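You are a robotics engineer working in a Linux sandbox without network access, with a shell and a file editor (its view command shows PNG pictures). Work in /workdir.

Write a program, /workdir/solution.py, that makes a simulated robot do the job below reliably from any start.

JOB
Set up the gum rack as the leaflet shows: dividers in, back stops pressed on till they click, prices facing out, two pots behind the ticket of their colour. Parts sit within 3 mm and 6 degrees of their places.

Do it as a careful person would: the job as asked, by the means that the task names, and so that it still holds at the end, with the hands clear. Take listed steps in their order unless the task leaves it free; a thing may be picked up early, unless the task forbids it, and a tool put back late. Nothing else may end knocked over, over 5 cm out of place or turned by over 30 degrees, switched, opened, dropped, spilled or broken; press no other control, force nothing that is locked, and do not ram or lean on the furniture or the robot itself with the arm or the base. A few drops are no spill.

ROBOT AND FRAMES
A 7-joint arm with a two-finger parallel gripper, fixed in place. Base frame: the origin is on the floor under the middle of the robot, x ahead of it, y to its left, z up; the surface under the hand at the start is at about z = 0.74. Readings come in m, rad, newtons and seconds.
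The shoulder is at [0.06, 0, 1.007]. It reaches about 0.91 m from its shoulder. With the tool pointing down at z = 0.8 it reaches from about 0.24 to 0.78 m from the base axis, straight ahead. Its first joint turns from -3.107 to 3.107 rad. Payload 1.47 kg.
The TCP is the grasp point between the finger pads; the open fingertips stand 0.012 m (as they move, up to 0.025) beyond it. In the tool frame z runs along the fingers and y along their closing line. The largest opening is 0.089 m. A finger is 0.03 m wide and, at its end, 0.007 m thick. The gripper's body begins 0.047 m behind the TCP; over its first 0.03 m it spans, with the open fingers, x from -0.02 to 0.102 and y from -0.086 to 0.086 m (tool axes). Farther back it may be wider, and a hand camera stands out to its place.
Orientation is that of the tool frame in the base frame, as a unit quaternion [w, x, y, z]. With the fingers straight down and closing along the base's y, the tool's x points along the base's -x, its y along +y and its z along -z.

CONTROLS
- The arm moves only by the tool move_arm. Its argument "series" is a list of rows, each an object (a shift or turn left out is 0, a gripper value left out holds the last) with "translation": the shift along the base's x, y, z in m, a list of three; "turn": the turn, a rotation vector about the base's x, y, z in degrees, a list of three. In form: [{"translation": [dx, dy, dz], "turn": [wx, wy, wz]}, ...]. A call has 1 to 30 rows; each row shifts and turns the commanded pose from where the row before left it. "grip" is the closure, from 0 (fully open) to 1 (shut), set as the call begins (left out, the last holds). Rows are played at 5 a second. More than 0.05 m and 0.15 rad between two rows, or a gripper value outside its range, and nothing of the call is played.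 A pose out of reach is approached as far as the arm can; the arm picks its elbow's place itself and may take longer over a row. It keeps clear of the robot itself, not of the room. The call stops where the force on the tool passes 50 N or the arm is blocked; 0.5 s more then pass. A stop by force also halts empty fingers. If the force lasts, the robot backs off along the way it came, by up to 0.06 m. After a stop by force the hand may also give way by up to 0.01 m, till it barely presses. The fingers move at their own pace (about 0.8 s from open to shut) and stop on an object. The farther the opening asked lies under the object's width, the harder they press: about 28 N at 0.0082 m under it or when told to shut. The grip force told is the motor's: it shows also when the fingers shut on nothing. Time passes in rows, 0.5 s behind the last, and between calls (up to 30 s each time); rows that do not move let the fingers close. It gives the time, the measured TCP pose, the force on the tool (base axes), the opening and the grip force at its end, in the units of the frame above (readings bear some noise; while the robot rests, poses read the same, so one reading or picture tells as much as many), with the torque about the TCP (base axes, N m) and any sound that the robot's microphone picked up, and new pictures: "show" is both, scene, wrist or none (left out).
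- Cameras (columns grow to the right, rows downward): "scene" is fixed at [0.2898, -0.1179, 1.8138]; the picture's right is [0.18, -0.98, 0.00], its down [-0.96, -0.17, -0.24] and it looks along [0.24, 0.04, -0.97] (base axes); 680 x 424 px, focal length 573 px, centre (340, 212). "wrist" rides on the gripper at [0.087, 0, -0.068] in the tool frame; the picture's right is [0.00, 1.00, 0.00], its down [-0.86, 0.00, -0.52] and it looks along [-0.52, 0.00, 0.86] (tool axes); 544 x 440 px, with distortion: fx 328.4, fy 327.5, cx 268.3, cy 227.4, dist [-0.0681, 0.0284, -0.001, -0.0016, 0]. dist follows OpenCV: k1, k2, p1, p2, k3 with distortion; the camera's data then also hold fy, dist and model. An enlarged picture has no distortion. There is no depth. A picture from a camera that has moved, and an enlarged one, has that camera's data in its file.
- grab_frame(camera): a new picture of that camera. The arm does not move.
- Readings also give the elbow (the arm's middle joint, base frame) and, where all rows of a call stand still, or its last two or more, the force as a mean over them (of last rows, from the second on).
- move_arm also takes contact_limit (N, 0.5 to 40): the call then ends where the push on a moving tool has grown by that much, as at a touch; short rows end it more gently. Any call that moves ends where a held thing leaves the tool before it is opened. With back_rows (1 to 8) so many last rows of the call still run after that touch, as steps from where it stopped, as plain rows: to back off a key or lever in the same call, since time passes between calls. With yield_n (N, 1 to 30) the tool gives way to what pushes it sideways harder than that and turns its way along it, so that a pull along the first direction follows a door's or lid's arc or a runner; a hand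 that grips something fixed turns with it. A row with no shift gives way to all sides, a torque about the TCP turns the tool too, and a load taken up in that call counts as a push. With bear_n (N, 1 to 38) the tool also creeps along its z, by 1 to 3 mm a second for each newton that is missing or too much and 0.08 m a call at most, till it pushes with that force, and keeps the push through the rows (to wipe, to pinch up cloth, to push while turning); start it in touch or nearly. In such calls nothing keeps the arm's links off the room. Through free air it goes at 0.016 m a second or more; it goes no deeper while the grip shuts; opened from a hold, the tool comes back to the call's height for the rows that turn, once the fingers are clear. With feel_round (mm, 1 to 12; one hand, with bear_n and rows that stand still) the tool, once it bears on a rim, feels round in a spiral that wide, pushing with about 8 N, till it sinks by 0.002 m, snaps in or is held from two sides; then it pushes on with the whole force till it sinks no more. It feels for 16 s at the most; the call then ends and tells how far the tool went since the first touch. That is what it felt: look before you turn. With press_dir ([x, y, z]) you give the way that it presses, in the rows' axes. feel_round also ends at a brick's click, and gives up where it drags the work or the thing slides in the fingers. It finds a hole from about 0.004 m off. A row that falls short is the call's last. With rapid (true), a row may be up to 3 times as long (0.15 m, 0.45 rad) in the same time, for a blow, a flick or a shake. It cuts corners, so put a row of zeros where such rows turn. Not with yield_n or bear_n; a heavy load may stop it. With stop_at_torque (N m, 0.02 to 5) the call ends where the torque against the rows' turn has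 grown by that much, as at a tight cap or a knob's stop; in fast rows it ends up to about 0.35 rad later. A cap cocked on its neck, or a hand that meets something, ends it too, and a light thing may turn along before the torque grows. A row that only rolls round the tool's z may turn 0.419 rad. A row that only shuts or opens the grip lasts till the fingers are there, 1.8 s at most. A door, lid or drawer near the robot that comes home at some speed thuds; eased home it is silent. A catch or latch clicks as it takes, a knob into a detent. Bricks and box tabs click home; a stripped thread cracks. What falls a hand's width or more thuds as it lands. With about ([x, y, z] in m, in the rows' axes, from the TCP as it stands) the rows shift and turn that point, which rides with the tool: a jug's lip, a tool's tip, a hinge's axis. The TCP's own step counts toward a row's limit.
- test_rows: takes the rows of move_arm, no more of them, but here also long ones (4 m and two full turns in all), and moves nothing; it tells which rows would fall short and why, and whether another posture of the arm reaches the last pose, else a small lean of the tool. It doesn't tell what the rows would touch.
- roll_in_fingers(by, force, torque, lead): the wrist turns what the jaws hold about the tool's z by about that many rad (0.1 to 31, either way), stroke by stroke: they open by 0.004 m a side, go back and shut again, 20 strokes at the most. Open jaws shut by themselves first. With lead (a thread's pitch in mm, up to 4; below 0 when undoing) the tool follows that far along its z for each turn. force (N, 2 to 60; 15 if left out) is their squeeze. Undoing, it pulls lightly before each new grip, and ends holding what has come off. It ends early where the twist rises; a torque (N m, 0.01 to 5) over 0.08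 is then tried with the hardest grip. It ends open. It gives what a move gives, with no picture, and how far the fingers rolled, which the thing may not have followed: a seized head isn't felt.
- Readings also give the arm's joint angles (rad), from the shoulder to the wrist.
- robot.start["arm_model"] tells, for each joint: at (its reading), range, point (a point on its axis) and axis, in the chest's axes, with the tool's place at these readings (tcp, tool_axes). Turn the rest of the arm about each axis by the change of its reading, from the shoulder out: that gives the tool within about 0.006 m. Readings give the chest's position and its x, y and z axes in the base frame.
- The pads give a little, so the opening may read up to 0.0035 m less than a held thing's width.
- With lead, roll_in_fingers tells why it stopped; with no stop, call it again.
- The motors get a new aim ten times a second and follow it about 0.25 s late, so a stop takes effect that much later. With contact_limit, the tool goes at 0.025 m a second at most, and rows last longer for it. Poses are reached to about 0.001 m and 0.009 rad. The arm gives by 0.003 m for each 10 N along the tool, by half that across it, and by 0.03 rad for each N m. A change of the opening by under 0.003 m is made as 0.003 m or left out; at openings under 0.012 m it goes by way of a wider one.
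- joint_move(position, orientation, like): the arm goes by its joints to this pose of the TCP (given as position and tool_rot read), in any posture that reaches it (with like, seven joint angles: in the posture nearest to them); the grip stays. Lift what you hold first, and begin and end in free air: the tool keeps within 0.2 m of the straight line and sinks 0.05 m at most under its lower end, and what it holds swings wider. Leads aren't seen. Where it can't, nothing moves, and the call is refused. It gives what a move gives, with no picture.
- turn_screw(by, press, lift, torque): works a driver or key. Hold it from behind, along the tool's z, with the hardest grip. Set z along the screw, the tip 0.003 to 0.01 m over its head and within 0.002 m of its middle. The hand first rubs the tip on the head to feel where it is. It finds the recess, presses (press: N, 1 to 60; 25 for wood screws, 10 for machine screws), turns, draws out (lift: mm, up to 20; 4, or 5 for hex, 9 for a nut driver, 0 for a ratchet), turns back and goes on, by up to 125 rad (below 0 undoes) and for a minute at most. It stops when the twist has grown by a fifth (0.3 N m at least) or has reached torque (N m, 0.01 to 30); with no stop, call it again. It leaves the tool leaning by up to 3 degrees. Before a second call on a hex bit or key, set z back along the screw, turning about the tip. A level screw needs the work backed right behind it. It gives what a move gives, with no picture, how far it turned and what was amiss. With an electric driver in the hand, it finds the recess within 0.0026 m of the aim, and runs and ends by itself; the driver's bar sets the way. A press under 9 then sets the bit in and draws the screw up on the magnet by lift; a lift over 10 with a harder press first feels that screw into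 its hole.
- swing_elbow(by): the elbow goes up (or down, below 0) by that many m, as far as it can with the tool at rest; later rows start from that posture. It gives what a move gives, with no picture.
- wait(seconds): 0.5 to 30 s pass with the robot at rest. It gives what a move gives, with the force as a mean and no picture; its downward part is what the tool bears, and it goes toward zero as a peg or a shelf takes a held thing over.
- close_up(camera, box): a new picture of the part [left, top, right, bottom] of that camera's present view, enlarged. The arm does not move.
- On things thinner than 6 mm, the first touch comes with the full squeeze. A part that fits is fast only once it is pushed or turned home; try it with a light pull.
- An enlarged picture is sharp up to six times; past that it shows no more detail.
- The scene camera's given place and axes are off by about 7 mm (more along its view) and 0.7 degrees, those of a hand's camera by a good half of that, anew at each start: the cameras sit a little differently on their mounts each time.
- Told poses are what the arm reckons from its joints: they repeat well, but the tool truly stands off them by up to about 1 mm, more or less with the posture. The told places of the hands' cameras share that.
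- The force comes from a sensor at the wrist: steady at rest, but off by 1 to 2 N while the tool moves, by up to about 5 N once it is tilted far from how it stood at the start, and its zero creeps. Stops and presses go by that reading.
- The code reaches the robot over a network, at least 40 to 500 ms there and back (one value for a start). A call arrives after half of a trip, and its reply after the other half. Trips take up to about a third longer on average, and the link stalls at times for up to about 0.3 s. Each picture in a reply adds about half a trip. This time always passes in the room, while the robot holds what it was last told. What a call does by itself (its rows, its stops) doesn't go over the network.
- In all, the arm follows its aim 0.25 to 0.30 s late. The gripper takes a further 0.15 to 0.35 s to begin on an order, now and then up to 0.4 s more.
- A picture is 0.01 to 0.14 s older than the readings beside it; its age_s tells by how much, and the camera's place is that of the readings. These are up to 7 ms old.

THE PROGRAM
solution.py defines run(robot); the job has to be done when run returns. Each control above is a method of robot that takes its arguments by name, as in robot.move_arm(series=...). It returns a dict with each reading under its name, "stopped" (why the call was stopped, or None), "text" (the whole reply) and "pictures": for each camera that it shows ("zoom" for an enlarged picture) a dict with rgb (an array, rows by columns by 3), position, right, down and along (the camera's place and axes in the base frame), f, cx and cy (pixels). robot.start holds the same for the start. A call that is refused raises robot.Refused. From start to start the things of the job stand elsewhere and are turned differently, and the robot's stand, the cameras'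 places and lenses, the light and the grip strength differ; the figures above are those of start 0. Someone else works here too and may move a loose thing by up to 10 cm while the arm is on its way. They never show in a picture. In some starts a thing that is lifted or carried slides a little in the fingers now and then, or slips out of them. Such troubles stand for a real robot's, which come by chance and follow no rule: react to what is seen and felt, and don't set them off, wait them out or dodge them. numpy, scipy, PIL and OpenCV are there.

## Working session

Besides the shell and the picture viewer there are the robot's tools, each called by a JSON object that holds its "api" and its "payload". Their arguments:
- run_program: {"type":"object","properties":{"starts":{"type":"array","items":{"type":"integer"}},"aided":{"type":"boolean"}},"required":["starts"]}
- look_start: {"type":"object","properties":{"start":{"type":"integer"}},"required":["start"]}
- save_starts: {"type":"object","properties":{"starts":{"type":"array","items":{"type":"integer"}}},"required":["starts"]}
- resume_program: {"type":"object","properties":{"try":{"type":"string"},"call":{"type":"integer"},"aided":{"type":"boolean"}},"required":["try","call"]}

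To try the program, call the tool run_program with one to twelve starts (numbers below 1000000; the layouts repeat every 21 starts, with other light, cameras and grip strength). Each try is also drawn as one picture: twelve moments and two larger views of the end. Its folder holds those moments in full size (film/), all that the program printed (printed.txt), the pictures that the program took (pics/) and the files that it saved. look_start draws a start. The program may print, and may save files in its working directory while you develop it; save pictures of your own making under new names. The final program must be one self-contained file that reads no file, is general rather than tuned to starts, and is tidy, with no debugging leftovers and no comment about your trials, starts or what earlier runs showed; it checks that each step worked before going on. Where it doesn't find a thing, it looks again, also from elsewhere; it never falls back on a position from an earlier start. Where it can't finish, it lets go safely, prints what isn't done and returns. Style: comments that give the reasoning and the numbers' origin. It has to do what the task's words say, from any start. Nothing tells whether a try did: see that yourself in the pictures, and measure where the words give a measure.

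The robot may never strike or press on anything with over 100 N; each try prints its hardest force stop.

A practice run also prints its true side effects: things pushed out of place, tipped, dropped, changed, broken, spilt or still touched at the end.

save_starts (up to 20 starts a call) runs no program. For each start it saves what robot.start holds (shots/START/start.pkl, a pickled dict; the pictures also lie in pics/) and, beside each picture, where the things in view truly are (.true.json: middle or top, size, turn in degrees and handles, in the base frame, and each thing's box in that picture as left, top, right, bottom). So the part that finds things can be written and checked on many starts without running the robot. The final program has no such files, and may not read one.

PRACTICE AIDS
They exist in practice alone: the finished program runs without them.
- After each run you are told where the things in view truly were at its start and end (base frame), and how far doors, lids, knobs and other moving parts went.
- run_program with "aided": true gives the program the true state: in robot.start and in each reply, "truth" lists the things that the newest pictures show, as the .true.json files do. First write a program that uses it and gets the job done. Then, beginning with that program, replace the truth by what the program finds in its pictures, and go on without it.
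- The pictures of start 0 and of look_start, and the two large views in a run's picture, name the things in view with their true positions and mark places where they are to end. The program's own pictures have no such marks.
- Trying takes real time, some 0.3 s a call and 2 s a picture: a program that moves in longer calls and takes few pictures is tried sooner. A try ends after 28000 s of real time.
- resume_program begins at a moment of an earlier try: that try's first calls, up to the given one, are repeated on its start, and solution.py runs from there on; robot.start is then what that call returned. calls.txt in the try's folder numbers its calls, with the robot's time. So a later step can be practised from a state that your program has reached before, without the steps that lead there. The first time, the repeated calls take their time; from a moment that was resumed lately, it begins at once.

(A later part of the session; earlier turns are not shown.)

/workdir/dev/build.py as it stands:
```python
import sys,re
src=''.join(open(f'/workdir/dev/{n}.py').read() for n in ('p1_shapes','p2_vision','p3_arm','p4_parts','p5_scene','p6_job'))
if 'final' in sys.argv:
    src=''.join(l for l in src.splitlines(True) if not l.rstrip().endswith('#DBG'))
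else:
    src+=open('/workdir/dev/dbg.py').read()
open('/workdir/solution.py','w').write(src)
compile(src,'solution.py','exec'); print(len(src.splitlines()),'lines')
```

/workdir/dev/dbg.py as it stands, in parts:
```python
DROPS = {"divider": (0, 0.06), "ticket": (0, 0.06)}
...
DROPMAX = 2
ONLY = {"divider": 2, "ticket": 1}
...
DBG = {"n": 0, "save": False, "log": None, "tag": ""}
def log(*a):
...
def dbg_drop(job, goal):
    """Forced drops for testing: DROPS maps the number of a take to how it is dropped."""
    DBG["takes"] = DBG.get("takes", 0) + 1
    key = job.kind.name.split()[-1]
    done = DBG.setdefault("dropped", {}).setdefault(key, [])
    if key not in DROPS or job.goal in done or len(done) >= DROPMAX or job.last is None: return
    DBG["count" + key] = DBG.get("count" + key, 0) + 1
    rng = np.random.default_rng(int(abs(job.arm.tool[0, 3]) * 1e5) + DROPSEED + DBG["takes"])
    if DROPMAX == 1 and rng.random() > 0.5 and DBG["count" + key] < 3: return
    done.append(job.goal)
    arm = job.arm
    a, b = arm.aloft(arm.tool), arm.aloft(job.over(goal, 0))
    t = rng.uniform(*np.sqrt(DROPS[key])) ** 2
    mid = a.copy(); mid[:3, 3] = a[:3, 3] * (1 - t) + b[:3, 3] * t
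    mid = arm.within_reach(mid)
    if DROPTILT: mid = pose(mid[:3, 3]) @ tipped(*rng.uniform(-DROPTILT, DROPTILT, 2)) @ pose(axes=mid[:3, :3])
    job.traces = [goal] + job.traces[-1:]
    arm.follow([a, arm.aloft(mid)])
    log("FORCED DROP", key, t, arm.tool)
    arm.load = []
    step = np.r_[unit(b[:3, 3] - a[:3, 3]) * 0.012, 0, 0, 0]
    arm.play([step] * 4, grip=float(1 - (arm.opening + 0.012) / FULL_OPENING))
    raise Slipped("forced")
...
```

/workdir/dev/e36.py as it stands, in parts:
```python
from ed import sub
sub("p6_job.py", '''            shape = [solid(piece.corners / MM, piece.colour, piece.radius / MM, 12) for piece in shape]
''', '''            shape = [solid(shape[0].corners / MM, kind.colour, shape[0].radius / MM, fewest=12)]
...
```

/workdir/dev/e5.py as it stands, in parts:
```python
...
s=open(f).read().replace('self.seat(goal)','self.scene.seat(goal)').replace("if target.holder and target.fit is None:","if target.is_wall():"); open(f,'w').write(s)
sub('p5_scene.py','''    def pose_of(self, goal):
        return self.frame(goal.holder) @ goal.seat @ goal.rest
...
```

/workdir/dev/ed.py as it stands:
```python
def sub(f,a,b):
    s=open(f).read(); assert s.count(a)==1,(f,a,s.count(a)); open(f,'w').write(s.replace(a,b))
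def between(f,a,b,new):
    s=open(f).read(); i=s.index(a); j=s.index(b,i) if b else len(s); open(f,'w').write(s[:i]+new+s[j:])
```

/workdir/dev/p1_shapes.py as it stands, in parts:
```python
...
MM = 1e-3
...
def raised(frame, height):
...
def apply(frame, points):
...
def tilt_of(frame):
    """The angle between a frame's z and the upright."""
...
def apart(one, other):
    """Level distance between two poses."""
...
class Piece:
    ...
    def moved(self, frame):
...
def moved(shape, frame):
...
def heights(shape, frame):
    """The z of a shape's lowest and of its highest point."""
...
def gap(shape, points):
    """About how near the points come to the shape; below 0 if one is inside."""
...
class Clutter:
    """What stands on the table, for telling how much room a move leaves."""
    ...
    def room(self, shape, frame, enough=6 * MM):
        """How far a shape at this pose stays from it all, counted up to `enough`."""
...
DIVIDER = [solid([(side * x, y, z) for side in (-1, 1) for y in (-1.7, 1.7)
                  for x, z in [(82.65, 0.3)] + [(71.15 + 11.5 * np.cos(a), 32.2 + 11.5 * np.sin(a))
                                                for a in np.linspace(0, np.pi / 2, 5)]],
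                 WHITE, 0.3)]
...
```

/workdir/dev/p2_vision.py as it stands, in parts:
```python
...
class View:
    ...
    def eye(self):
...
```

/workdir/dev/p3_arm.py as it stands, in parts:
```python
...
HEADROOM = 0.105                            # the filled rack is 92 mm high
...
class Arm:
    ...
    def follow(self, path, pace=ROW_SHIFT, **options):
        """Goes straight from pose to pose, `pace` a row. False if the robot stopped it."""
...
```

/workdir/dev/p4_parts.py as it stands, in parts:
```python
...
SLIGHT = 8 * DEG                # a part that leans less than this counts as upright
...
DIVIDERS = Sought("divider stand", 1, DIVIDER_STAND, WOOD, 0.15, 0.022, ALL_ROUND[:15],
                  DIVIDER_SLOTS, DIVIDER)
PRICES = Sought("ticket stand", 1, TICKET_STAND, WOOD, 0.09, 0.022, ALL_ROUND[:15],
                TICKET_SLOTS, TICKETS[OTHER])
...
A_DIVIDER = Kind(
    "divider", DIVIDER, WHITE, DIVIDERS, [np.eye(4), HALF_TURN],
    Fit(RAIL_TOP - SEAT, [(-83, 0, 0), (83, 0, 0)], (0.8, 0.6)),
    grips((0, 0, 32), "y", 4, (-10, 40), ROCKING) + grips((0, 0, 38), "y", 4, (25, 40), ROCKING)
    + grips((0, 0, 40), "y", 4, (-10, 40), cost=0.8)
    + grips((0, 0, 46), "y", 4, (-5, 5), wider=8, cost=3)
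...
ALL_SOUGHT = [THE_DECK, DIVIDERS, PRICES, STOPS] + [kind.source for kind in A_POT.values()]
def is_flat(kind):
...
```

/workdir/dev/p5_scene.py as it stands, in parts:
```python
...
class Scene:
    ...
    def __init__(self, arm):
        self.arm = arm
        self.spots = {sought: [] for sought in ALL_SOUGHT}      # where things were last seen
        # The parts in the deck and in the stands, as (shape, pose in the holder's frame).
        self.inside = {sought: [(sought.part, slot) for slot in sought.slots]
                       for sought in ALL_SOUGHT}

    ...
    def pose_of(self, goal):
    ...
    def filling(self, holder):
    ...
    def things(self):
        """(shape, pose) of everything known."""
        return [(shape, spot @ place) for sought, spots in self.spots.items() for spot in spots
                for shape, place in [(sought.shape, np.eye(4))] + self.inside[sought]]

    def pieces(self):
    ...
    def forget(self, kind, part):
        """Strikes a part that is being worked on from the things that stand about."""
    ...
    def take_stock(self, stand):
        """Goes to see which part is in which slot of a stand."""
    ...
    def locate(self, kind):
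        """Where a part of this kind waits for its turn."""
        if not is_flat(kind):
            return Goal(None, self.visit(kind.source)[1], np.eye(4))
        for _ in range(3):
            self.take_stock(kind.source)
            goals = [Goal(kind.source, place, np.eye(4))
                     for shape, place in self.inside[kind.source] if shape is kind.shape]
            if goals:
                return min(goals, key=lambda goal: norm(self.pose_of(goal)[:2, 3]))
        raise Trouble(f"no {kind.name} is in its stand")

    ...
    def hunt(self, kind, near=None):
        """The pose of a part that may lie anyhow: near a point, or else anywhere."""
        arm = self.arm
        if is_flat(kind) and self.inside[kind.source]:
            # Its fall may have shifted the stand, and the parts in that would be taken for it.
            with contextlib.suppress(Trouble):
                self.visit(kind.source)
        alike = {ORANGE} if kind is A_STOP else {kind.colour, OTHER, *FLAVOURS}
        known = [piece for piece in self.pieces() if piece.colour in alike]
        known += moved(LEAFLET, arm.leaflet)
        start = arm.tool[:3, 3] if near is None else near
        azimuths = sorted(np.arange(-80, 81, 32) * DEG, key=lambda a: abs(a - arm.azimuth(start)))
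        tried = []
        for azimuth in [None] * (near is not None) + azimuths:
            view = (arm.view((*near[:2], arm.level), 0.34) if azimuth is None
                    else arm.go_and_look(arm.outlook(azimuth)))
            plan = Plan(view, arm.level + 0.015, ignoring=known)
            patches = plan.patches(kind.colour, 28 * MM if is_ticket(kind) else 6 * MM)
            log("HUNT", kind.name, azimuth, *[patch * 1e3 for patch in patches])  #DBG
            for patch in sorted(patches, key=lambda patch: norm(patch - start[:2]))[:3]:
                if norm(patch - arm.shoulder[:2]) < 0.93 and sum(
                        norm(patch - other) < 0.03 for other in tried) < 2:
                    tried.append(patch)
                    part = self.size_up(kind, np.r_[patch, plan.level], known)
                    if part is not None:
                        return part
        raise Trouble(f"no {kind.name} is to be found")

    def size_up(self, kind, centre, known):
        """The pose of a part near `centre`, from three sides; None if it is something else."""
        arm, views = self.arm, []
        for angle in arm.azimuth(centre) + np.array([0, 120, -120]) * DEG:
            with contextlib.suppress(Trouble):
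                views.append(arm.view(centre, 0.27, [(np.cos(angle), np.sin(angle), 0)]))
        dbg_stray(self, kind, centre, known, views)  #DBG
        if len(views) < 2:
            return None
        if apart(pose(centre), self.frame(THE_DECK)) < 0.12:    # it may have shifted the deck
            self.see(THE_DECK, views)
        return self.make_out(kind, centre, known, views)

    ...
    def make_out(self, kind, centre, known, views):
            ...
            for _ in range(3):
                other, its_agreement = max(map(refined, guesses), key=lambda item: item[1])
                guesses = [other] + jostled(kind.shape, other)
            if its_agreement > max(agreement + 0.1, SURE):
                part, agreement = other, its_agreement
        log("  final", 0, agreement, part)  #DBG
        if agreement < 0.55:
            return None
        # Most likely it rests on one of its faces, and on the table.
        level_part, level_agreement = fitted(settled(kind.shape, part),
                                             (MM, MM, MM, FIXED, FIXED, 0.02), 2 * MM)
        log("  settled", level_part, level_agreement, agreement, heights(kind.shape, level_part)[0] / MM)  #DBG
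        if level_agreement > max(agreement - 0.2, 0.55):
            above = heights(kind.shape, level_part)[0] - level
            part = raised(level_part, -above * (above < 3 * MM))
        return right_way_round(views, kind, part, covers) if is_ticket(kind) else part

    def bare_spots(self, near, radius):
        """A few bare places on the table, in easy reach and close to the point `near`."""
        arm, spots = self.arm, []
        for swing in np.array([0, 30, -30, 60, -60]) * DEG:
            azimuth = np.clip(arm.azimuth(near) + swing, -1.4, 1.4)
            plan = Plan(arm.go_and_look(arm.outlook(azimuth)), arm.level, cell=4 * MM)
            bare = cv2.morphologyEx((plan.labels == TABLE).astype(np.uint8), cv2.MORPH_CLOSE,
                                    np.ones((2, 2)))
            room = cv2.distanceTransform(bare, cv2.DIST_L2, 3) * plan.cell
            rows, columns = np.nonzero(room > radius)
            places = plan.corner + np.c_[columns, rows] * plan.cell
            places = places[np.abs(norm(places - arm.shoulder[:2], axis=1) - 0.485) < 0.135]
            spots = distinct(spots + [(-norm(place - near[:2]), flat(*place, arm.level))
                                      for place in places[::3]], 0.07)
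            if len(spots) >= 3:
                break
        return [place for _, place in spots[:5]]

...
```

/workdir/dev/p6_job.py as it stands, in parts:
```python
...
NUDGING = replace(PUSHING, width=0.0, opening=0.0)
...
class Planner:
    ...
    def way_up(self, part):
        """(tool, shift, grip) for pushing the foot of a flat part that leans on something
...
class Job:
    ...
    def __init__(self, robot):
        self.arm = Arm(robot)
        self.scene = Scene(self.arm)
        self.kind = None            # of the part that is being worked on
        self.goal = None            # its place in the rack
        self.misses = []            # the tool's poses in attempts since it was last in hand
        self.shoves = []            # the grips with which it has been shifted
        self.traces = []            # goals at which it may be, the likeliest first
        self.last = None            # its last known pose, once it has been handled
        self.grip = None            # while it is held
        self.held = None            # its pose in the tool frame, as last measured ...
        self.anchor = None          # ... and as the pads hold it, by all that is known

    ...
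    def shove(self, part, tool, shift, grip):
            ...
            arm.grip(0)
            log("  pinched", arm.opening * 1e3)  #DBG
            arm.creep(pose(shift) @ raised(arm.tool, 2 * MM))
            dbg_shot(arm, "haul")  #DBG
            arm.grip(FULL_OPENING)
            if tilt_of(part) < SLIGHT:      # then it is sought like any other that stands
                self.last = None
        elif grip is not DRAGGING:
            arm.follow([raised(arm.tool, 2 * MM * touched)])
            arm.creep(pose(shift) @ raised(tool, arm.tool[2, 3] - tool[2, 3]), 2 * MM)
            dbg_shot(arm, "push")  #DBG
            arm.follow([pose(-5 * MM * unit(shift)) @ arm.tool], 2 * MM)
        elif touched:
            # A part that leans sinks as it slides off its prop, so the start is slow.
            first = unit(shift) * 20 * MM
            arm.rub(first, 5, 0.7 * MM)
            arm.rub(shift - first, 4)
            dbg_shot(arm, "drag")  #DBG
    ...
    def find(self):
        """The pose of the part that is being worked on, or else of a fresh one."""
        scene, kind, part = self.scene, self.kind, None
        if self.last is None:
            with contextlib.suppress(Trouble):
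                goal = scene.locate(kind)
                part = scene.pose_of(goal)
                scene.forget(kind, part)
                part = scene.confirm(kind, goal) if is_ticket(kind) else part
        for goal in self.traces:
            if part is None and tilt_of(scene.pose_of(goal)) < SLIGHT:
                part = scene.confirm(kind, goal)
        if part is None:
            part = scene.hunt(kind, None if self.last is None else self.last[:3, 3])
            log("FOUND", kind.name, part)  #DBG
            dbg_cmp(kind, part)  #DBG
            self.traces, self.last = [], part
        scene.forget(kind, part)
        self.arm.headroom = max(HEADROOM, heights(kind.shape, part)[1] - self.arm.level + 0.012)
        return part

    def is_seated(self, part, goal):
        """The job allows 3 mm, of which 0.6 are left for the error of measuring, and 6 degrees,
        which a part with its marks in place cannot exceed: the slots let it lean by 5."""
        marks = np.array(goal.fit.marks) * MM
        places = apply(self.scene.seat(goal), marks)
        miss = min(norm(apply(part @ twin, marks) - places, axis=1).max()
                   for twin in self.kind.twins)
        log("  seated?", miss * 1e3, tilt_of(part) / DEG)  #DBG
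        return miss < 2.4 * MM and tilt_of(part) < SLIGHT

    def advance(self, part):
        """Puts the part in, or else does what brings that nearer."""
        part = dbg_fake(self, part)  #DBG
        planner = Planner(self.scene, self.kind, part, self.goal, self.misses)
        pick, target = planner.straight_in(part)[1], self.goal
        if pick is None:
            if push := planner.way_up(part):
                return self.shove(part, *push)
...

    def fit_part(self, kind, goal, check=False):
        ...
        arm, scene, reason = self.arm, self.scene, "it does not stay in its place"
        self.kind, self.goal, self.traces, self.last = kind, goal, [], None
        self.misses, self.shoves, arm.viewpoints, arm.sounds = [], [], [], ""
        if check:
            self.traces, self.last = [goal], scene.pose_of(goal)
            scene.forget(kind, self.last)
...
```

```bash
cd /workdir && cat > dev/ev2.sh <<'E'
#!/bin/bash
# short story of a run
for d in "$@"; do echo "== $d"; grep "^take\|^DONE\|TROUBLE\|^put\|^FOUND\|FORCED\|MOVED\|GONE\|^DRAG\|^PUSH\|  final\|by rest\|truth-est\|  gripped" $d/log.txt | awk '/^FOUND/{f=1; sub(/FOUND [a-z ]*/,""); printf "\nF%s a%s", $0, a; next} /  final/{a=$3; next} /truth-est/{if(f){sub(/ *truth-est /,""); printf " e%s",$0}; f=0; next} /^take/{n=split($0,x,"grip "); split(x[2],y,">"); printf " take%s> w%s",y[1],$(NF-3); next} /  gripped/{printf " g%s",$2; next} /by rest/{printf " rest%s/%s",$3,$5; next} /^put/{printf " put-%s",$2; next} /^DRAG|^PUSH/{n=split($0,x,">"); printf " %s%s",$1,x[2]; next} /TROUBLE/{sub(/TROUBLE (the )?/,"!"); printf " %s",substr($0,1,24); next} /FORCED/{printf " FORCED"; next} /^DONE/{printf " DONE\n"; next} {printf " [%s]",$0}' | sed 's/\.[0-9][0-9]* / /g; s/\.[0-9][|>]/|/g; s/  */ /g' | uniq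 -c | cut -c5-200; echo; done
E
chmod +x dev/ev2.sh; sed -i 's/a=\$3; next/a=$3*100; next/' dev/ev2.sh; dev/ev2.sh runs/043_start64 runs/043_start94 runs/043_start19
```

```text
== runs/043_start64
  1  take<0 0 45|180 0 0| w4 g4 FORCED !SLIP divider <531 100
  1 F<555 120 761|-5 50 -159| a92 e[0 -0 -0.03] -77 -167 35 take<-0 -0 45|0 180 0| w4 !hand met something on i
  1 F<554 127 762|-6 59 -157| a86 e[0 0 0.20] -77 -167 41 restinf/None PUSH-NUDGE [30 6 0.00]
  1 F<570 136 759|-8 78 -148| a92 e[-0 -0 0.23] -77 -167 57 restinf/None !there is no way to move
  1 F<582 100 740|10 -80 -148| a89 e[3 16 12.04] -77 -166 57 restinf/None !there is no way to move
  1 F<570 136 759|-8 79 -148| a100 e[-0 -1 0.77] -77 -167 57 restinf/None !there is no way to move
  1 F<570 136 759|-9 80 -147| a100 e[-0 -1 0.44] -77 -166 57 restinf/None !there is no way to move
  1 F<571 136 763|-15 137 -102| a94 e[0 -14 -7.66] -77 -167 57 restinf/None !there is no way to move
  1 F<570 136 759|-9 77 -149| a96 e[-0 -0 0.65] -77 -166 57 restinf/None !there is no way to move
  1 F<570 136 760|-8 79 -148| a89 e[-0 -0 -0.04] -77 -167 57 restinf/None PUSH-NUDGE [-127 -28 0.00] [ visit divider stand GONE] [ visit divider stand GONE]
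  1 F<455 137 759|-4 -83 154| a100 e[0 -1 0.88] -95 174 57 restinf/None DRAG [120 0 0.00]
  1 F<457 136 760|-4 -85 153| a85 e[0 -0 -0.57] -95 174 59 restinf/None PUSH-NUDGE [130 -12 0.00]
  1 F<459 136 759|-4 -83 154| a89 e[-0 -0 0.64] -95 174 58 restinf/None !there is no way to move
  1 F<459 136 759|-3 -85 153| a88 e[0 -0 0.48] -95 175 58 restinf/None DRAG [120 0 0.00]
  1 F<459 136 762|-7 -140 108| a98 e[-1 -14 -7.11] -95 174 57 restinf/None !there is no way to move
  1 F<453 99 740|-56 2 -4| a95 e[4 -17 11.75] -95 -5 57 restinf/None !there is no way to move
  1 F<451 96 748|4 104 141| a97 e[-5 16 6.55] -95 174 57 restinf/None !there is no way to move
  1 F<460 136 759|-3 -80 156| a89 e[-0 -0 0.86] -95 174 57 restinf/None !there is no way to move
  1 F<460 136 760|-5 -83 155| a94 e[-0 -0 0.44] -95 175 57 restinf/None !there is no way to move
  1 F<455 98 743|-60 2 -4| a81 e[2 -16 10.04] -95 -5 57 restinf/None !there is no way to move

== runs/043_start94
  1  take<0 0 45|180 0 0| w4 g4 FORCED !SLIP divider <600 92.
  1 F<623 81 742|-8 123 -123| a88 e[-0 -0 1.07] -85 -172 90 rest4.13/0 take<35 -21 21|-0 -127 -127| w43 g44 put-divider
  1 F<575 94 739|0 -9 -178| a99 e[-0 1 0.26] 92 -178 6 take<0 0 53|180 0 0| w4 g4 put-deck DONE
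  1  take<0 0 45|180 0 0| w4 g4 FORCED !SLIP divider <605 116
  1 F<635 139 763|1 -126 -126| a96 e[-0 0 -0.64] 83 -178 90 restinf/None DRAG [37 -114 0.00]
  1 F<636 140 766|1 -151 -95| a91 e[0 6 -2.30] 92 -178 90 restinf/None !there is no way to move
  1 F<636 140 764|1 -126 -126| a81 e[-0 -0 -1.43] 92 -178 90 restinf/None DRAG [37 -114 0.00]
  1 F<636 139 763|1 -126 -126| a88 e[-0 0 -1.12] 92 -178 90 restinf/None PUSH-NUDGE [30 0 0.00]
  1 F<636 174 742|51 0 1| a80 e[0 8 1.76] 92 1 90 restinf/None !there is no way to move
  1 F<638 139 763|1 -126 -126| a88 e[-0 1 -0.25] 92 -178 90 restinf/None DRAG [37 -114 0.00]
  1 F<638 138 765|1 -133 -119| a91 e[0 0 -0.63] 92 -178 90 restinf/None DRAG [37 -114 0.00]
  1 F<639 139 765|1 -144 -105| a92 e[0 4 -1.57] 92 -178 90 restinf/None !there is no way to move
  1 F<638 139 767|2 -156 -87| a84 e[-0 7 -2.83] 92 -178 90 restinf/None !there is no way to move
  1 F<638 139 767|1 -148 -100| a88 e[-0 4 -1.30] 92 -178 90 restinf/None !there is no way to move
  1 F<638 139 767|-117 -1 0| a89 e[0 -6 -2.21] 92 1 90 restinf/None !there is no way to move
  1 F<638 139 763|1 -126 -126| a92 e[-0 0 -1.38] 92 -178 90 restinf/None PUSH-NUDGE [30 0 0.00]
  1 F<640 139 763|1 -126 -126| a92 e[0 0 -1.17] 92 -178 90 restinf/None PUSH-NUDGE [30 0 0.00]
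  1 F<644 137 760|1 -117 -134| a95 e[0 0 0.54] 92 -178 90 restinf/None !there is no way to move
  1 F<644 139 763|2 -126 -126| a78 e[0 0 -1.63] 92 -177 90 restinf/None DRAG [12 -119 0.00]
  1 F<643 139 763|1 -126 -126| a93 e[-0 0 -1.28] 92 -178 90 restinf/None PUSH-NUDGE [30 0 0.00]
  1 F<646 139 763|2 -126 -126| a94 e[0 0 -1.21] 92 -178 90 restinf/None DRAG [12 -119 0.00]
  1 F<646 139 765|2 -142 -107| a94 e[-0 4 -1.92] 92 -178 90 restinf/None !there is no way to move
  1 F<646 138 763|2 -126 -126| a91 e[-1 0 -0.55] 92 -177 90 restinf/None PUSH-NUDGE [-130 -4 0.00]

== runs/043_start19
  1  take<-0 -0 45|0 180 0| w4 g4 FORCED !SLIP divider <537 32.
  1 F<544 72 763|2 126 126| a88 e[-0 0 -0.01] 81 177 90 restinf/None PUSH-NUDGE [-130 5 0.00] [ visit divider stand GONE]
  1 F<507 85 766|13 153 84| a93 e[0 9 -2.54] 49 170 90 restinf/None !there is no way to move
  1 F<507 85 764|-89 7 -7| a91 e[-0 0 0.23] 49 -10 90 restinf/None DRAG [-117 -24 0.00]
  1 F<501 66 741|-45 3 -8| a98 e[-0 0 -0.58] -99 -9 46 restinf/None DRAG [-120 0 0.00]
  1 F<499 66 741|5 67 157| a97 e[0 0 -0.24] -99 170 47 restinf/None PUSH-NUDGE [-129 21 0.00]
  1 F<450 67 740|-53 4 -8| a99 e[0 0 0.07] -99 -9 54 restinf/None PUSH-NUDGE [-129 21 0.00]
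  1 F<425 58 742|9 122 122| a86 e[0 -0 0.70] 78 170 90 rest5.61/1 take<50 22 21|-5 -124 124| w43 g44 put-divider
  1 F<402 219 740|-36 44 -93| a94 e[-0 0 0.18] 169 -101 52 PUSH [32 -6 0.00]
  1 F<426 213 739|-5 7 -101| a99 e[0 0 0.51] 169 -101 8 take<-0 -0 53|0 180 0| w4 !hand met something on i
  1 F<426 214 740|-5 7 -101| a98 e[0 0 0.12] 169 -101 8 take<-0 -0 53|0 180 0| w4 !hand met something on i
  1 F<426 213 739|-5 7 -101| a90 e[-0 0 0.71] 169 -101 8 PUSH-NUDGE [-128 25 0.00] !hand met something on i
  1 F<427 213 740|-5 7 -101| a95 e[0 0 0.02] 169 -101 8 take<-0 -0 53|0 180 0| w4 !hand met something on i
  1 F<426 214 739|-6 7 -101| a99 e[0 0 1.25] 169 -101 8 take<-0 -0 53|0 180 0| w4 !hand met something on i
  1 F<426 214 740|-6 7 -101| a97 e[0 0 -0.33] 169 -101 8 take<-0 -0 53|0 180 0| w4 !hand met something on i
  1 F<427 213 740|-5 6 -101| a97 e[0 0 -0.10] 169 -101 8 DRAG [-117 23 0.00]
  1 F<426 214 740|-5 7 -101| a89 e[0 0 -0.01] 169 -101 8 take<-0 -0 53|0 180 0| w4 !hand met something on i
  1 F<426 213 740|-6 7 -101| a99 e[0 0 0.11] 169 -101 8 take<-0 -0 53|0 180 0| w4 !hand met something on i
  1 F<426 214 740|-5 7 -101| a96 e[0 0 0.11] 169 -101 8 take<-0 -0 53|0 180 0| w4 !hand met something on i
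  1 F<426 213 739|-5 7 -101| a100 e[-0 0 0.34] 169 -101 8 PUSH-NUDGE [-128 25 0.00] !hand met something on i
```

```bash
cd /workdir/dev && python3 mont.py 1 m.png 0.62 0.8 ../runs/043_start64/stray001.jpg ../runs/043_start94/$(ls ../runs/043_start94 | grep "stray.*jpg" | tail -1) ../runs/043_start19/stray001.jpg ../runs/043_start19/$(ls ../runs/043_start19 | grep "stray.*jpg" | tail -1)
```

```text
(no output)
```

View /workdir/dev/m.png

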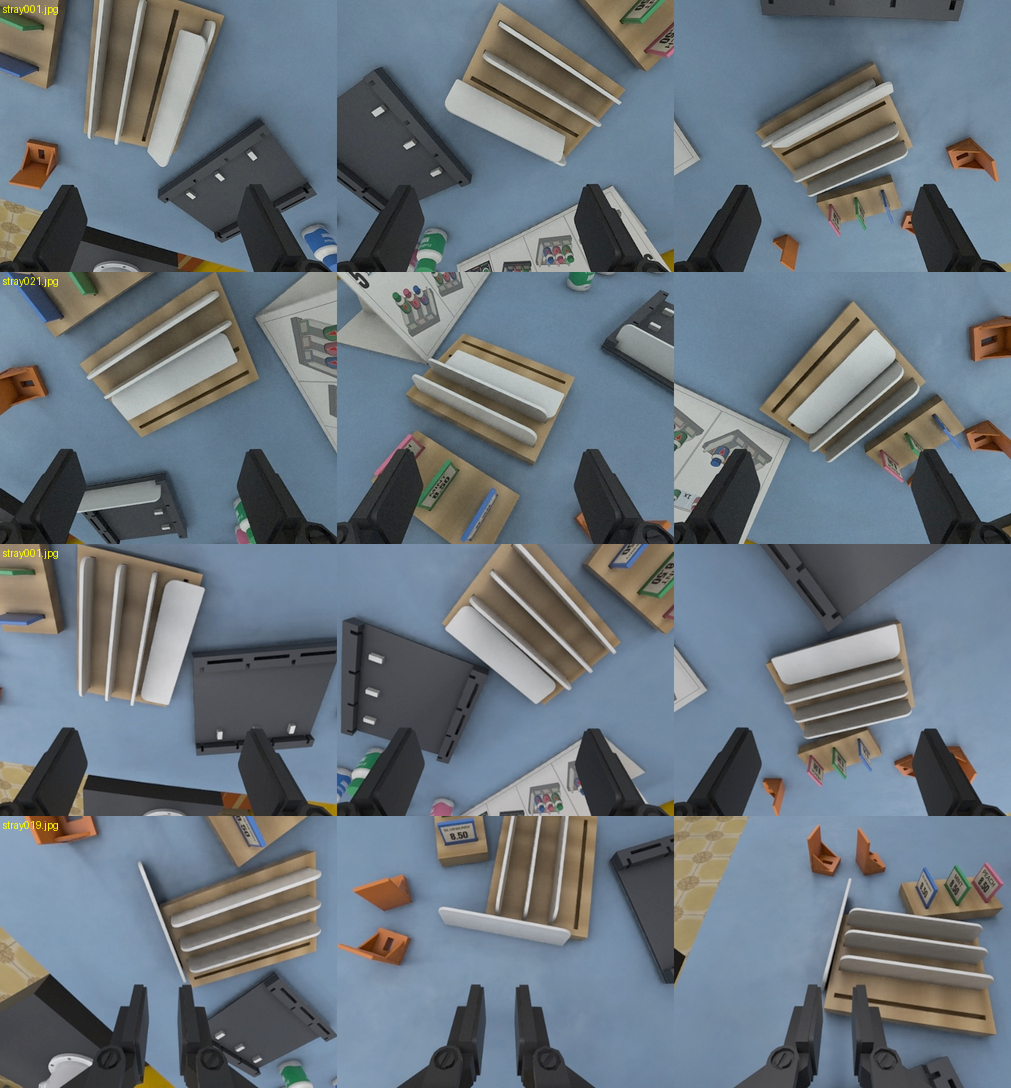

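```bash
cd /workdir && dev/ev2.sh runs/043_start66 | cut -c1-150 | head -24; grep -A14 "^DRAG" runs/043_start94/log.txt | grep -v "  fit" | head -16 | cut -c1-170;  grep -A14 "^PUSH-NUDGE" runs/043_start19/log.txt | grep -v "  fit" | head -14 | cut -c1-200; sed -n '/    def creep/,/    def grip/p' dev/p3_arm.py; grep -n "^TOUCH\|^HEADROOM" dev/*.py
```

```text
== runs/043_start66
  1  take<0 0 45|180 0 0| w4 g4 FORCED !SLIP divider <619 123
  1 F<613 123 740|1 -77 -160| a100 e[-0 -0 -0.15] -88 -178 52 restinf/None PUSH-NUDGE [30 0 0.00]
  1 F<616 123 739|0 -78 -159| a100 e[-0 0 0.82] -88 -178 53 restinf/None DRAG [20 0 0.00]
  1 F<625 126 739|1 -76 -159| a100 e[0 0 0.98] -87 -177 52 restinf/None PUSH-NUDGE [30 1 0.00]
  1 F<650 118 740|2 -86 -155| a100 e[-0 -0 -0.22] -87 -177 59 restinf/None PUSH-NUDGE [30 1 0.00]
  1 F<673 113 747|2 -125 -125| a94 e[0 -1 0.28] -87 -177 78 rest8.10/0 take<72 -23 21|10 122 122| w43 !divider is not where it
  1 F<673 114 740|2 -110 -139| a99 e[0 0 0.14] -87 -177 78 restinf/None DRAG [40 0 0.00]
  1 F<714 114 742|3 -125 -125| a89 e[0 -0 -0.33] 88 -177 90 restinf/None !there is no way to move
  1 F<714 114 742|3 -125 -125| a82 e[0 -0 -0.57] 88 -177 90 restinf/None !there is no way to move
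  1 F<714 114 742|3 -125 -125| a89 e[0 -0 -0.67] 88 -177 90 restinf/None !there is no way to move
  1 F<713 114 742|3 -125 -125| a99 e[-0 -0 -0.69] 88 -177 90 restinf/None !there is no way to move
  1 F<714 114 742|3 -125 -125| a88 e[0 -0 -0.63] 88 -177 90 restinf/None DRAG [-19 -0 0.00]
  1 F<693 114 742|3 -125 -125| a90 e[-0 -0 0.19] 88 -177 90 rest8.94/0 DRAG [20 0 0.00]
  1 F<714 115 742|3 -125 -125| a95 e[-0 -0 -0.47] 88 -177 90 restinf/None DRAG [-19 -0 0.00]
  1 F<692 114 742|3 -125 -125| a94 e[-0 -0 0.46] 88 -177 90 rest8.94/0 take<35 -21 21|-0 -127 -127| w43 g33 !fingers did not close o
  1 F<693 115 742|-90 -2 2| a88 e[0 0 -0.39] 88 2 90 rest10.92/0 take<35 -21 21|-0 -127 -127| w43 g33 !fingers did not close o
  1 F<693 112 742|0 -126 -126| a91 e[0 -0 0.21] 86 -179 90 rest13.52/0 PUSH-NUDGE [31 0 0.00]
  1 F<615 206 749|0 0 -176| a86 e[0 0 0.82] -87 -176 0 take<-0 -0 45|0 180 0| w4 g4 put-deck DONE
  1  take<0 0 45|180 0 0| w4 g4 FORCED !SLIP divider <600 180
  1 F<608 207 763|-3 125 -125| a89 e[0 -0 -0.54] -80 -177 90 rest5.13/0 take<-0 -21 21|-0 -127 -127| w43 g44 put-divider
  1 F<678 133 745|2 -80 -157| a88 e[-0 0 0.03] 93 -176 55 PUSH [-1 32 0.00]
  1 F<679 126 745|2 -88 -153| a85 e[-0 0 0.23] 93 -176 61 PUSH [-2 35 0.00]
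  1 F<719 116 742|4 -125 -125| a69 e[0 -0 0.29] -69 -175 90 restinf/None DRAG [-20 0 0.00] !hand met something on i
DRAG divider <635.2 161.6 788.8|178.3 24.6 0.0> [37.08 -114.13 0.00]
      t 304.50 [421.90 345.70 1100.70] w 0.00 F [-0.10 -0.70 -0.90] j [0.66 -0.35 0.10 2.24 0.04 0.65 -0.03]  
      t 307.30 [634.80 161.70 868.50] w 0.00 F [0.10 0.10 0.10] j [0.36 0.52 -0.11 1.62 0.07 1.00 -0.05]  
      t 310.90 [635.20 161.90 801.40] w 0.00 F [0.30 0.00 -0.10] j [0.36 0.62 -0.10 1.67 0.08 0.86 -0.04]  
      t 313.40 [635.20 161.60 790.50] w 0.00 F [-0.70 0.20 1.70] j [0.38 0.64 -0.13 1.67 0.10 0.84 -0.07] stopped in row 9: the force on the tool changed by as much as wa
      t 319.80 [641.20 143.00 790.40] w 0.00 F [0.40 2.20 3.70] j [0.35 0.65 -0.13 1.67 0.11 0.83 -0.10]  
      t 326.40 [658.70 84.50 779.00] w 0.00 F [0.10 0.00 -0.10] j [0.26 0.68 -0.14 1.64 0.12 0.82 -0.20]  
      t 331.20 [671.80 45.20 764.50] w 0.00 F [-1.10 2.50 4.40] j [0.18 0.74 -0.14 1.59 0.12 0.82 -0.27]  
  SHOT drag 4 []
      t 332.90 [671.80 44.50 772.30] w 0.00 F [0.30 0.00 -0.40] j [0.19 0.72 -0.14 1.60 0.12 0.83 -0.27]  
      t 334.30 [672.00 44.40 869.30] w 0.00 F [0.10 0.00 -0.10] j [0.19 0.58 -0.15 1.54 0.09 1.03 -0.25]  
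      t 336.10 [671.80 44.30 869.20] w 88.80 F [0.20 0.10 -0.20] j [0.19 0.58 -0.15 1.54 0.09 1.03 -0.25]  
      t 337.90 [660.60 195.10 971.50] w 88.80 F [0.20 -0.10 -0.20] j [0.32 0.58 -0.00 1.23 0.01 1.33 -0.49]  
  cand divider stand <640.7 253.1 740.0|-0.0 -0.0 1.1> 0.38 0.56
--
DRAG divider <635.5 162.4 789.5|178.6 -22.3 -0.0> [37.08 -114.13 0.00]
PUSH-NUDGE divider <649.8 89.4 786.0|124.4 -130.1 -0.0> [-130.87 5.80 0.00]
      t 108.80 [243.30 465.20 1099.50] w 0.00 F [-0.40 0.30 0.80] j [1.17 -0.35 0.02 2.25 0.01 0.64 -0.01]  
      t 114.70 [651.20 90.40 870.60] w 0.00 F [0.30 0.10 0.40] j [0.29 0.52 -0.17 1.62 0.10 1.00 1.71]  
      t 118.50 [649.90 88.80 798.20] w 0.00 F [0.30 -0.40 0.20] j [0.28 0.63 -0.15 1.67 0.12 0.86 1.69]  
      t 121.40 [649.30 89.60 784.40] w 0.00 F [0.40 -0.20 0.10] j [0.28 0.65 -0.15 1.69 0.12 0.81 1.69]  
      t 122.40 [649.40 89.60 784.60] w 0.00 F [0.30 -0.20 0.30] j [0.28 0.65 -0.15 1.69 0.12 0.81 1.69]  
      t 127.40 [610.70 91.90 784.50] w 0.00 F [0.40 -0.30 0.10] j [0.31 0.54 -0.16 1.87 0.12 0.74 1.70] stopped in row 22: the force on the tool changed by as much as was asked; the commanded pose now
  SHOT push 1 []
      t 129.00 [615.70 91.50 783.70] w 0.00 F [0.40 -0.20 0.00] j [0.31 0.56 -0.16 1.85 0.12 0.75 1.70]  
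      t 130.60 [616.50 91.20 794.00] w 0.00 F [0.30 0.00 0.00] j [0.31 0.54 -0.16 1.84 0.12 0.77 1.70]  
      t 131.90 [616.20 91.20 869.70] w 0.00 F [0.30 -0.10 0.10] j [0.32 0.41 -0.18 1.79 0.09 0.94 1.72]  
      t 133.70 [616.20 91.20 869.50] w 88.80 F [0.20 0.00 -0.10] j [0.32 0.41 -0.18 1.79 0.09 0.94 1.72]  
      t 135.30 [556.00 118.60 973.40] w 88.80 F [0.20 -0.10 0.10] j [0.36 0.13 -0.13 1.87 0.02 1.14 1.50]  
  cand divider stand <621.0 314.5 740.2|-0.0 0.0 8.3> 0.57 0.47
    def creep(self, goal, pace=5 * MM):
        """Goes to `goal` slowly enough to stop at a touch. False if it did."""
        return self.follow([goal], pace, contact_limit=TOUCH)

    def rub(self, shift, force, pace=2 * MM):
        """Slides the tool along the level part of `shift` while it bears down with this force."""
        count = int(norm(shift[:2]) / pace) + 1
        steps = [np.r_[shift[:2] / count, 0, 0, 0, 0]] * count
        for first in range(0, count, 30):
            self.play(steps[first:first + 30], bear_n=force, press_dir=[0, 0, -1])

    def grip(self, opening):
dev/final_check.py:706:TOUCH = 5                                   # N; clear of the 2 N that moving adds to the reading
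dev/final_check.py:707:HEADROOM = 0.105                            # the filled rack is 92 mm high
dev/p3_arm.py:10:TOUCH = 5                                   # N; clear of the 2 N that moving adds to the reading
dev/p3_arm.py:11:HEADROOM = 0.105                            # the filled rack is 92 mm high
```

```bash
cd /workdir && grep -n "^put divider stand\|SHOT" runs/043_start66/log.txt | sed -n 1,40p | grep -A6 "put divider" | head -7 | cut -c1-330; L=$(grep -n "^put divider stand" runs/043_start66/log.txt | head -1 | cut -d: -f1); sed -n "$L,+22p" runs/043_start66/log.txt | grep "^      t\|down" | cut -c1-100
```

```text
2798:put divider stand <679.1 125.7 746.2|-57.0 -1.4 2.8> lean 33.03
2811:  SHOT rest 10 [('lane divider', [0.679, 0.143, 0.76], 93.0, 57), ('lane divider', [0.718, 0.137, 0.742], -99.0, 90)]
2813:  SHOT dropped 11 [('lane divider', [0.679, 0.143, 0.755], 93.0, 61), ('lane divider', [0.718, 0.135, 0.742], -105.0, 90)]
2815:  SHOT stood 12 [('lane divider', [0.678, 0.159, 0.765], 93.0, 22), ('lane divider', [0.717, 0.14, 0.742], 105.0, 90)]
2893:  SHOT push 13 [('lane divider', [0.678, 0.15, 0.757], 93.0, 56), ('lane divider', [0.718, 0.139, 0.742], -161.0, 90)]
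2969:  SHOT push 14 [('lane divider', [0.678, 0.145, 0.755], 93.0, 61), ('lane divider', [0.718, 0.139, 0.742], 1.0, 90)]
3408:  SHOT push 15 []
      t 1455.20 [679.10 130.90 878.40] w 44.00 F [0.10 -0.20 -0.20] j [0.38 0.72 -0.50 1.43 0.95 1.3
      t 1456.20 [679.10 131.10 878.20] w 44.00 F [0.20 -0.20 -0.20] j [0.38 0.72 -0.50 1.43 0.94 1.3
      t 1457.50 [678.40 132.30 888.30] w 44.00 F [0.00 -0.30 -0.10] j [0.38 0.71 -0.51 1.42 0.94 1.3
      t 1459.10 [678.80 131.90 888.90] w 44.00 F [0.00 -0.60 -0.10] j [0.03 0.64 -0.01 1.45 0.64 1.1
      t 1460.30 [678.60 131.40 877.90] w 44.00 F [0.10 -0.30 0.00] j [0.03 0.65 -0.01 1.46 0.65 1.13
      t 1464.70 [678.70 131.30 797.90] w 44.00 F [-0.10 -0.40 0.10] j [0.03 0.77 0.01 1.49 0.69 1.01
      t 1467.40 [678.50 131.30 786.60] w 44.00 F [-0.30 -0.30 -0.10] j [0.03 0.79 0.01 1.49 0.70 0.9
      t 1468.80 [678.60 131.30 781.60] w 44.00 F [-0.30 -0.30 -0.20] j [0.03 0.80 0.01 1.49 0.70 0.9
      t 1470.80 [679.00 131.40 778.70] w 44.00 F [-0.20 -0.40 0.70] j [0.03 0.81 0.01 1.49 0.70 0.98
  down 1.32 stopped in row 6: the force on the tool changed by as much as was asked; the commanded p
      t 1472.70 [679.50 131.10 780.00] w 54.00 F [0.50 -0.30 2.50] j [0.03 0.81 0.01 1.49 0.70 0.99 
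      t 1477.30 [677.20 161.20 780.60] w 54.30 F [-0.40 -3.20 4.10] j [0.07 0.81 0.02 1.49 0.71 0.96
      t 1478.90 [677.20 161.60 780.60] w 54.30 F [-0.20 -2.50 3.20] j [0.07 0.81 0.02 1.49 0.71 0.96
      t 1480.80 [678.00 137.20 817.60] w 54.00 F [0.00 -0.60 0.20] j [0.04 0.74 -0.00 1.49 0.69 1.04
      t 1482.20 [678.00 137.30 874.50] w 54.00 F [-0.30 -0.40 0.40] j [0.05 0.65 -0.02 1.47 0.66 1.1
      t 1483.90 [678.00 137.30 874.30] w 88.80 F [-0.30 -0.30 0.20] j [0.05 0.65 -0.02 1.47 0.67 1.1
      t 1488.20 [618.50 193.60 971.10] w 88.80 F [0.10 -0.30 0.10] j [0.28 0.41 0.07 1.49 -0.03 1.24
```

```bash
cd /workdir/dev && python3 - <<'E'
from ed import *
f='p5_scene.py'
sub(f,'''                       for sought in ALL_SOUGHT}

    def frame(''','''                       for sought in ALL_SOUGHT}
        self.fallen = []        # the poses of fallen dividers that are left for later

    def frame(''')
sub(f,'''        return [(shape, spot @ place) for sought, spots in self.spots.items() for spot in spots
                for shape, place in [(sought.shape, np.eye(4))] + self.inside[sought]]
''','''        return [(DIVIDER, place) for place in self.fallen] + [
            (shape, spot @ place) for sought, spots in self.spots.items() for spot in spots
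            for shape, place in [(sought.shape, np.eye(4))] + self.inside[sought]]
''')
sub(f,'''        """Where a part of this kind waits for its turn."""
        if not is_flat(kind):''','''        """Where a part of this kind waits for its turn: the nearest, or the one that is
        farthest from a fallen one."""
        def cost(goal):
            place = self.pose_of(goal)
            return norm(place[:2, 3]) - 10 * sum(apart(place, other) for other in self.fallen)

        if not is_flat(kind):''')
sub(f,"return min(goals, key=lambda goal: norm(self.pose_of(goal)[:2, 3]))","return min(goals, key=cost)")
sub(f,'''                    if part is not None:
                        return part
''','''                    if part is not None and not self.is_known(kind, part):
                        return part
''')
sub(f,'''    def size_up(self,''','''    def is_known(self, kind, part):
        """Whether this is merely one of the parts in a slot, which may lean anew."""
        return is_flat(kind) and tilt_of(part) < 2 * SLIGHT and any(
            shape is kind.shape and norm(place[:3, 3] - part[:3, 3]) < 4 * MM
            for shape, place in self.things())

    def size_up(self,''')
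sub(f,'''        # Most likely it rests on one of its faces, and on the table.''','''        # Most likely it rests on one of its faces, and on the table or on a stand.''')
sub(f,'''            above = heights(kind.shape, level_part)[0] - level
            part = raised(level_part, -above * (above < 3 * MM))
''','''            low = heights(kind.shape, level_part)[0]
            above = low - self.ground_under(np.r_[apply(level_part, middle)[:2], low])
            part = raised(level_part, -above * (above < 3 * MM))
''')
sub(f,'''    def bare_spots(self,''','''    def ground_under(self, point):
        """The height of a stand's top if the point is about on that, or else of the table."""
        for stand in (DIVIDERS, PRICES):
            for spot in self.spots[stand]:
                top, inner = heights(stand.shape, spot)[1], apply(inv(spot), point) * (1, 1, 0.5)
                if point[2] > top - 3 * MM and gap(stand.shape, inner[None]) < 0:
                    return top
        return self.arm.level

    def bare_spots(self,''')
f='p6_job.py'
sub(f,'''        self.grip = None            # while it is held
''','''        self.may_wait = True        # whether it may still be left for later
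        self.grip = None            # while it is held
''')
sub(f,'''            arm.follow([raised(arm.tool, 2 * MM * touched)])
''','''            # Back up by the 2 mm, lest a nudge meet the side of what the part lies on.
            arm.follow([raised(arm.tool, 2 * MM * (touched or grip is NUDGING))])
''')
sub(f,'''        if part is None:
            part = scene.hunt(''','''        if part is None:
            if self.last is None and scene.fallen:
                self.turn_back()
            part = scene.hunt(''')
sub(f,'''    def is_seated(self,''','''    def leave(self, part):
        """Dividers are all alike, so one that has fallen among those in the stand is left
        until they are out of the fingers' way. False if that is not the case here, or if it
        sticks up into the way of what is carried."""
        scene = self.scene
        others = self.kind is A_DIVIDER and moved(scene.filling(DIVIDERS), scene.frame(DIVIDERS))
        if (not others or not self.may_wait or self.arm.headroom > HEADROOM
                or Clutter(others).room(DIVIDER, part, 0.03) > 0.025):
            return False
        log("FORCED LEAVE", part)  #DBG
        scene.fallen.append(part)
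        self.traces, self.last, self.misses = [], None, []
        return True

    def turn_back(self):
        """Goes back to a divider that was left for later."""
        self.last, self.may_wait, self.misses = self.scene.fallen.pop(), False, []
        log("FORCED BACK", self.last)  #DBG
        self.scene.forget(A_DIVIDER, self.last)

    def is_seated(self,''')
sub(f,'''        if pick is None:
            if push := planner.way_up(part):''','''        if pick is None or self.misses:
            if self.last is not None and self.leave(part):
                return
            if self.last is None and self.scene.fallen:     # that bars the way to a fresh one
                self.scene.take_stock(DIVIDERS)
                return self.turn_back()
        if pick is None:
            if push := planner.way_up(part):''')
sub(f,'''        self.kind, self.goal, self.traces, self.last = kind, goal, [], None
''','''        self.kind, self.goal, self.traces, self.last, self.may_wait = kind, goal, [], None, True
''')
E
sed -i 's#/FORCED/{printf " FORCED"; next}#/FORCED/{printf " %s",$2; next}#' ev2.sh; python3 build.py; sed -n '/^def heights/,/^$/p' p1_shapes.py
```

```text
2625 lines
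def heights(shape, frame):
    """The z of a shape's lowest and of its highest point."""
    spans = [apply(frame, piece.corners)[:, 2] + sign * piece.radius
             for piece in bodies(shape) for sign in (-1, 1)]
    return min(map(np.min, spans)), max(map(np.max, spans))
```

```bash
cd /workdir/dev && python3 - <<'E'
from ed import *
import re
sub('p6_job.py','''        if check:
            self.traces, self.last = [goal]''','''        if kind is not A_DIVIDER:
            scene.fallen = []
        if check:
            self.traces, self.last = [goal]''')
s=open('dbg.py').read()
s=re.sub(r'^DROPS = .*$','DROPS = {"divider": (0, 0.06)}',s,flags=re.M)
s=re.sub(r'^ONLY = .*$','ONLY = {"divider": 4}',s,flags=re.M)
s=re.sub(r'^DROPMAX = .*$','DROPMAX = 1',s,flags=re.M)
s=s.replace('rng.random() > 0.5 and','rng.random() > 0.8 and')
open('dbg.py','w').write(s)
E
python3 build.py
```

```text
2627 lines
```

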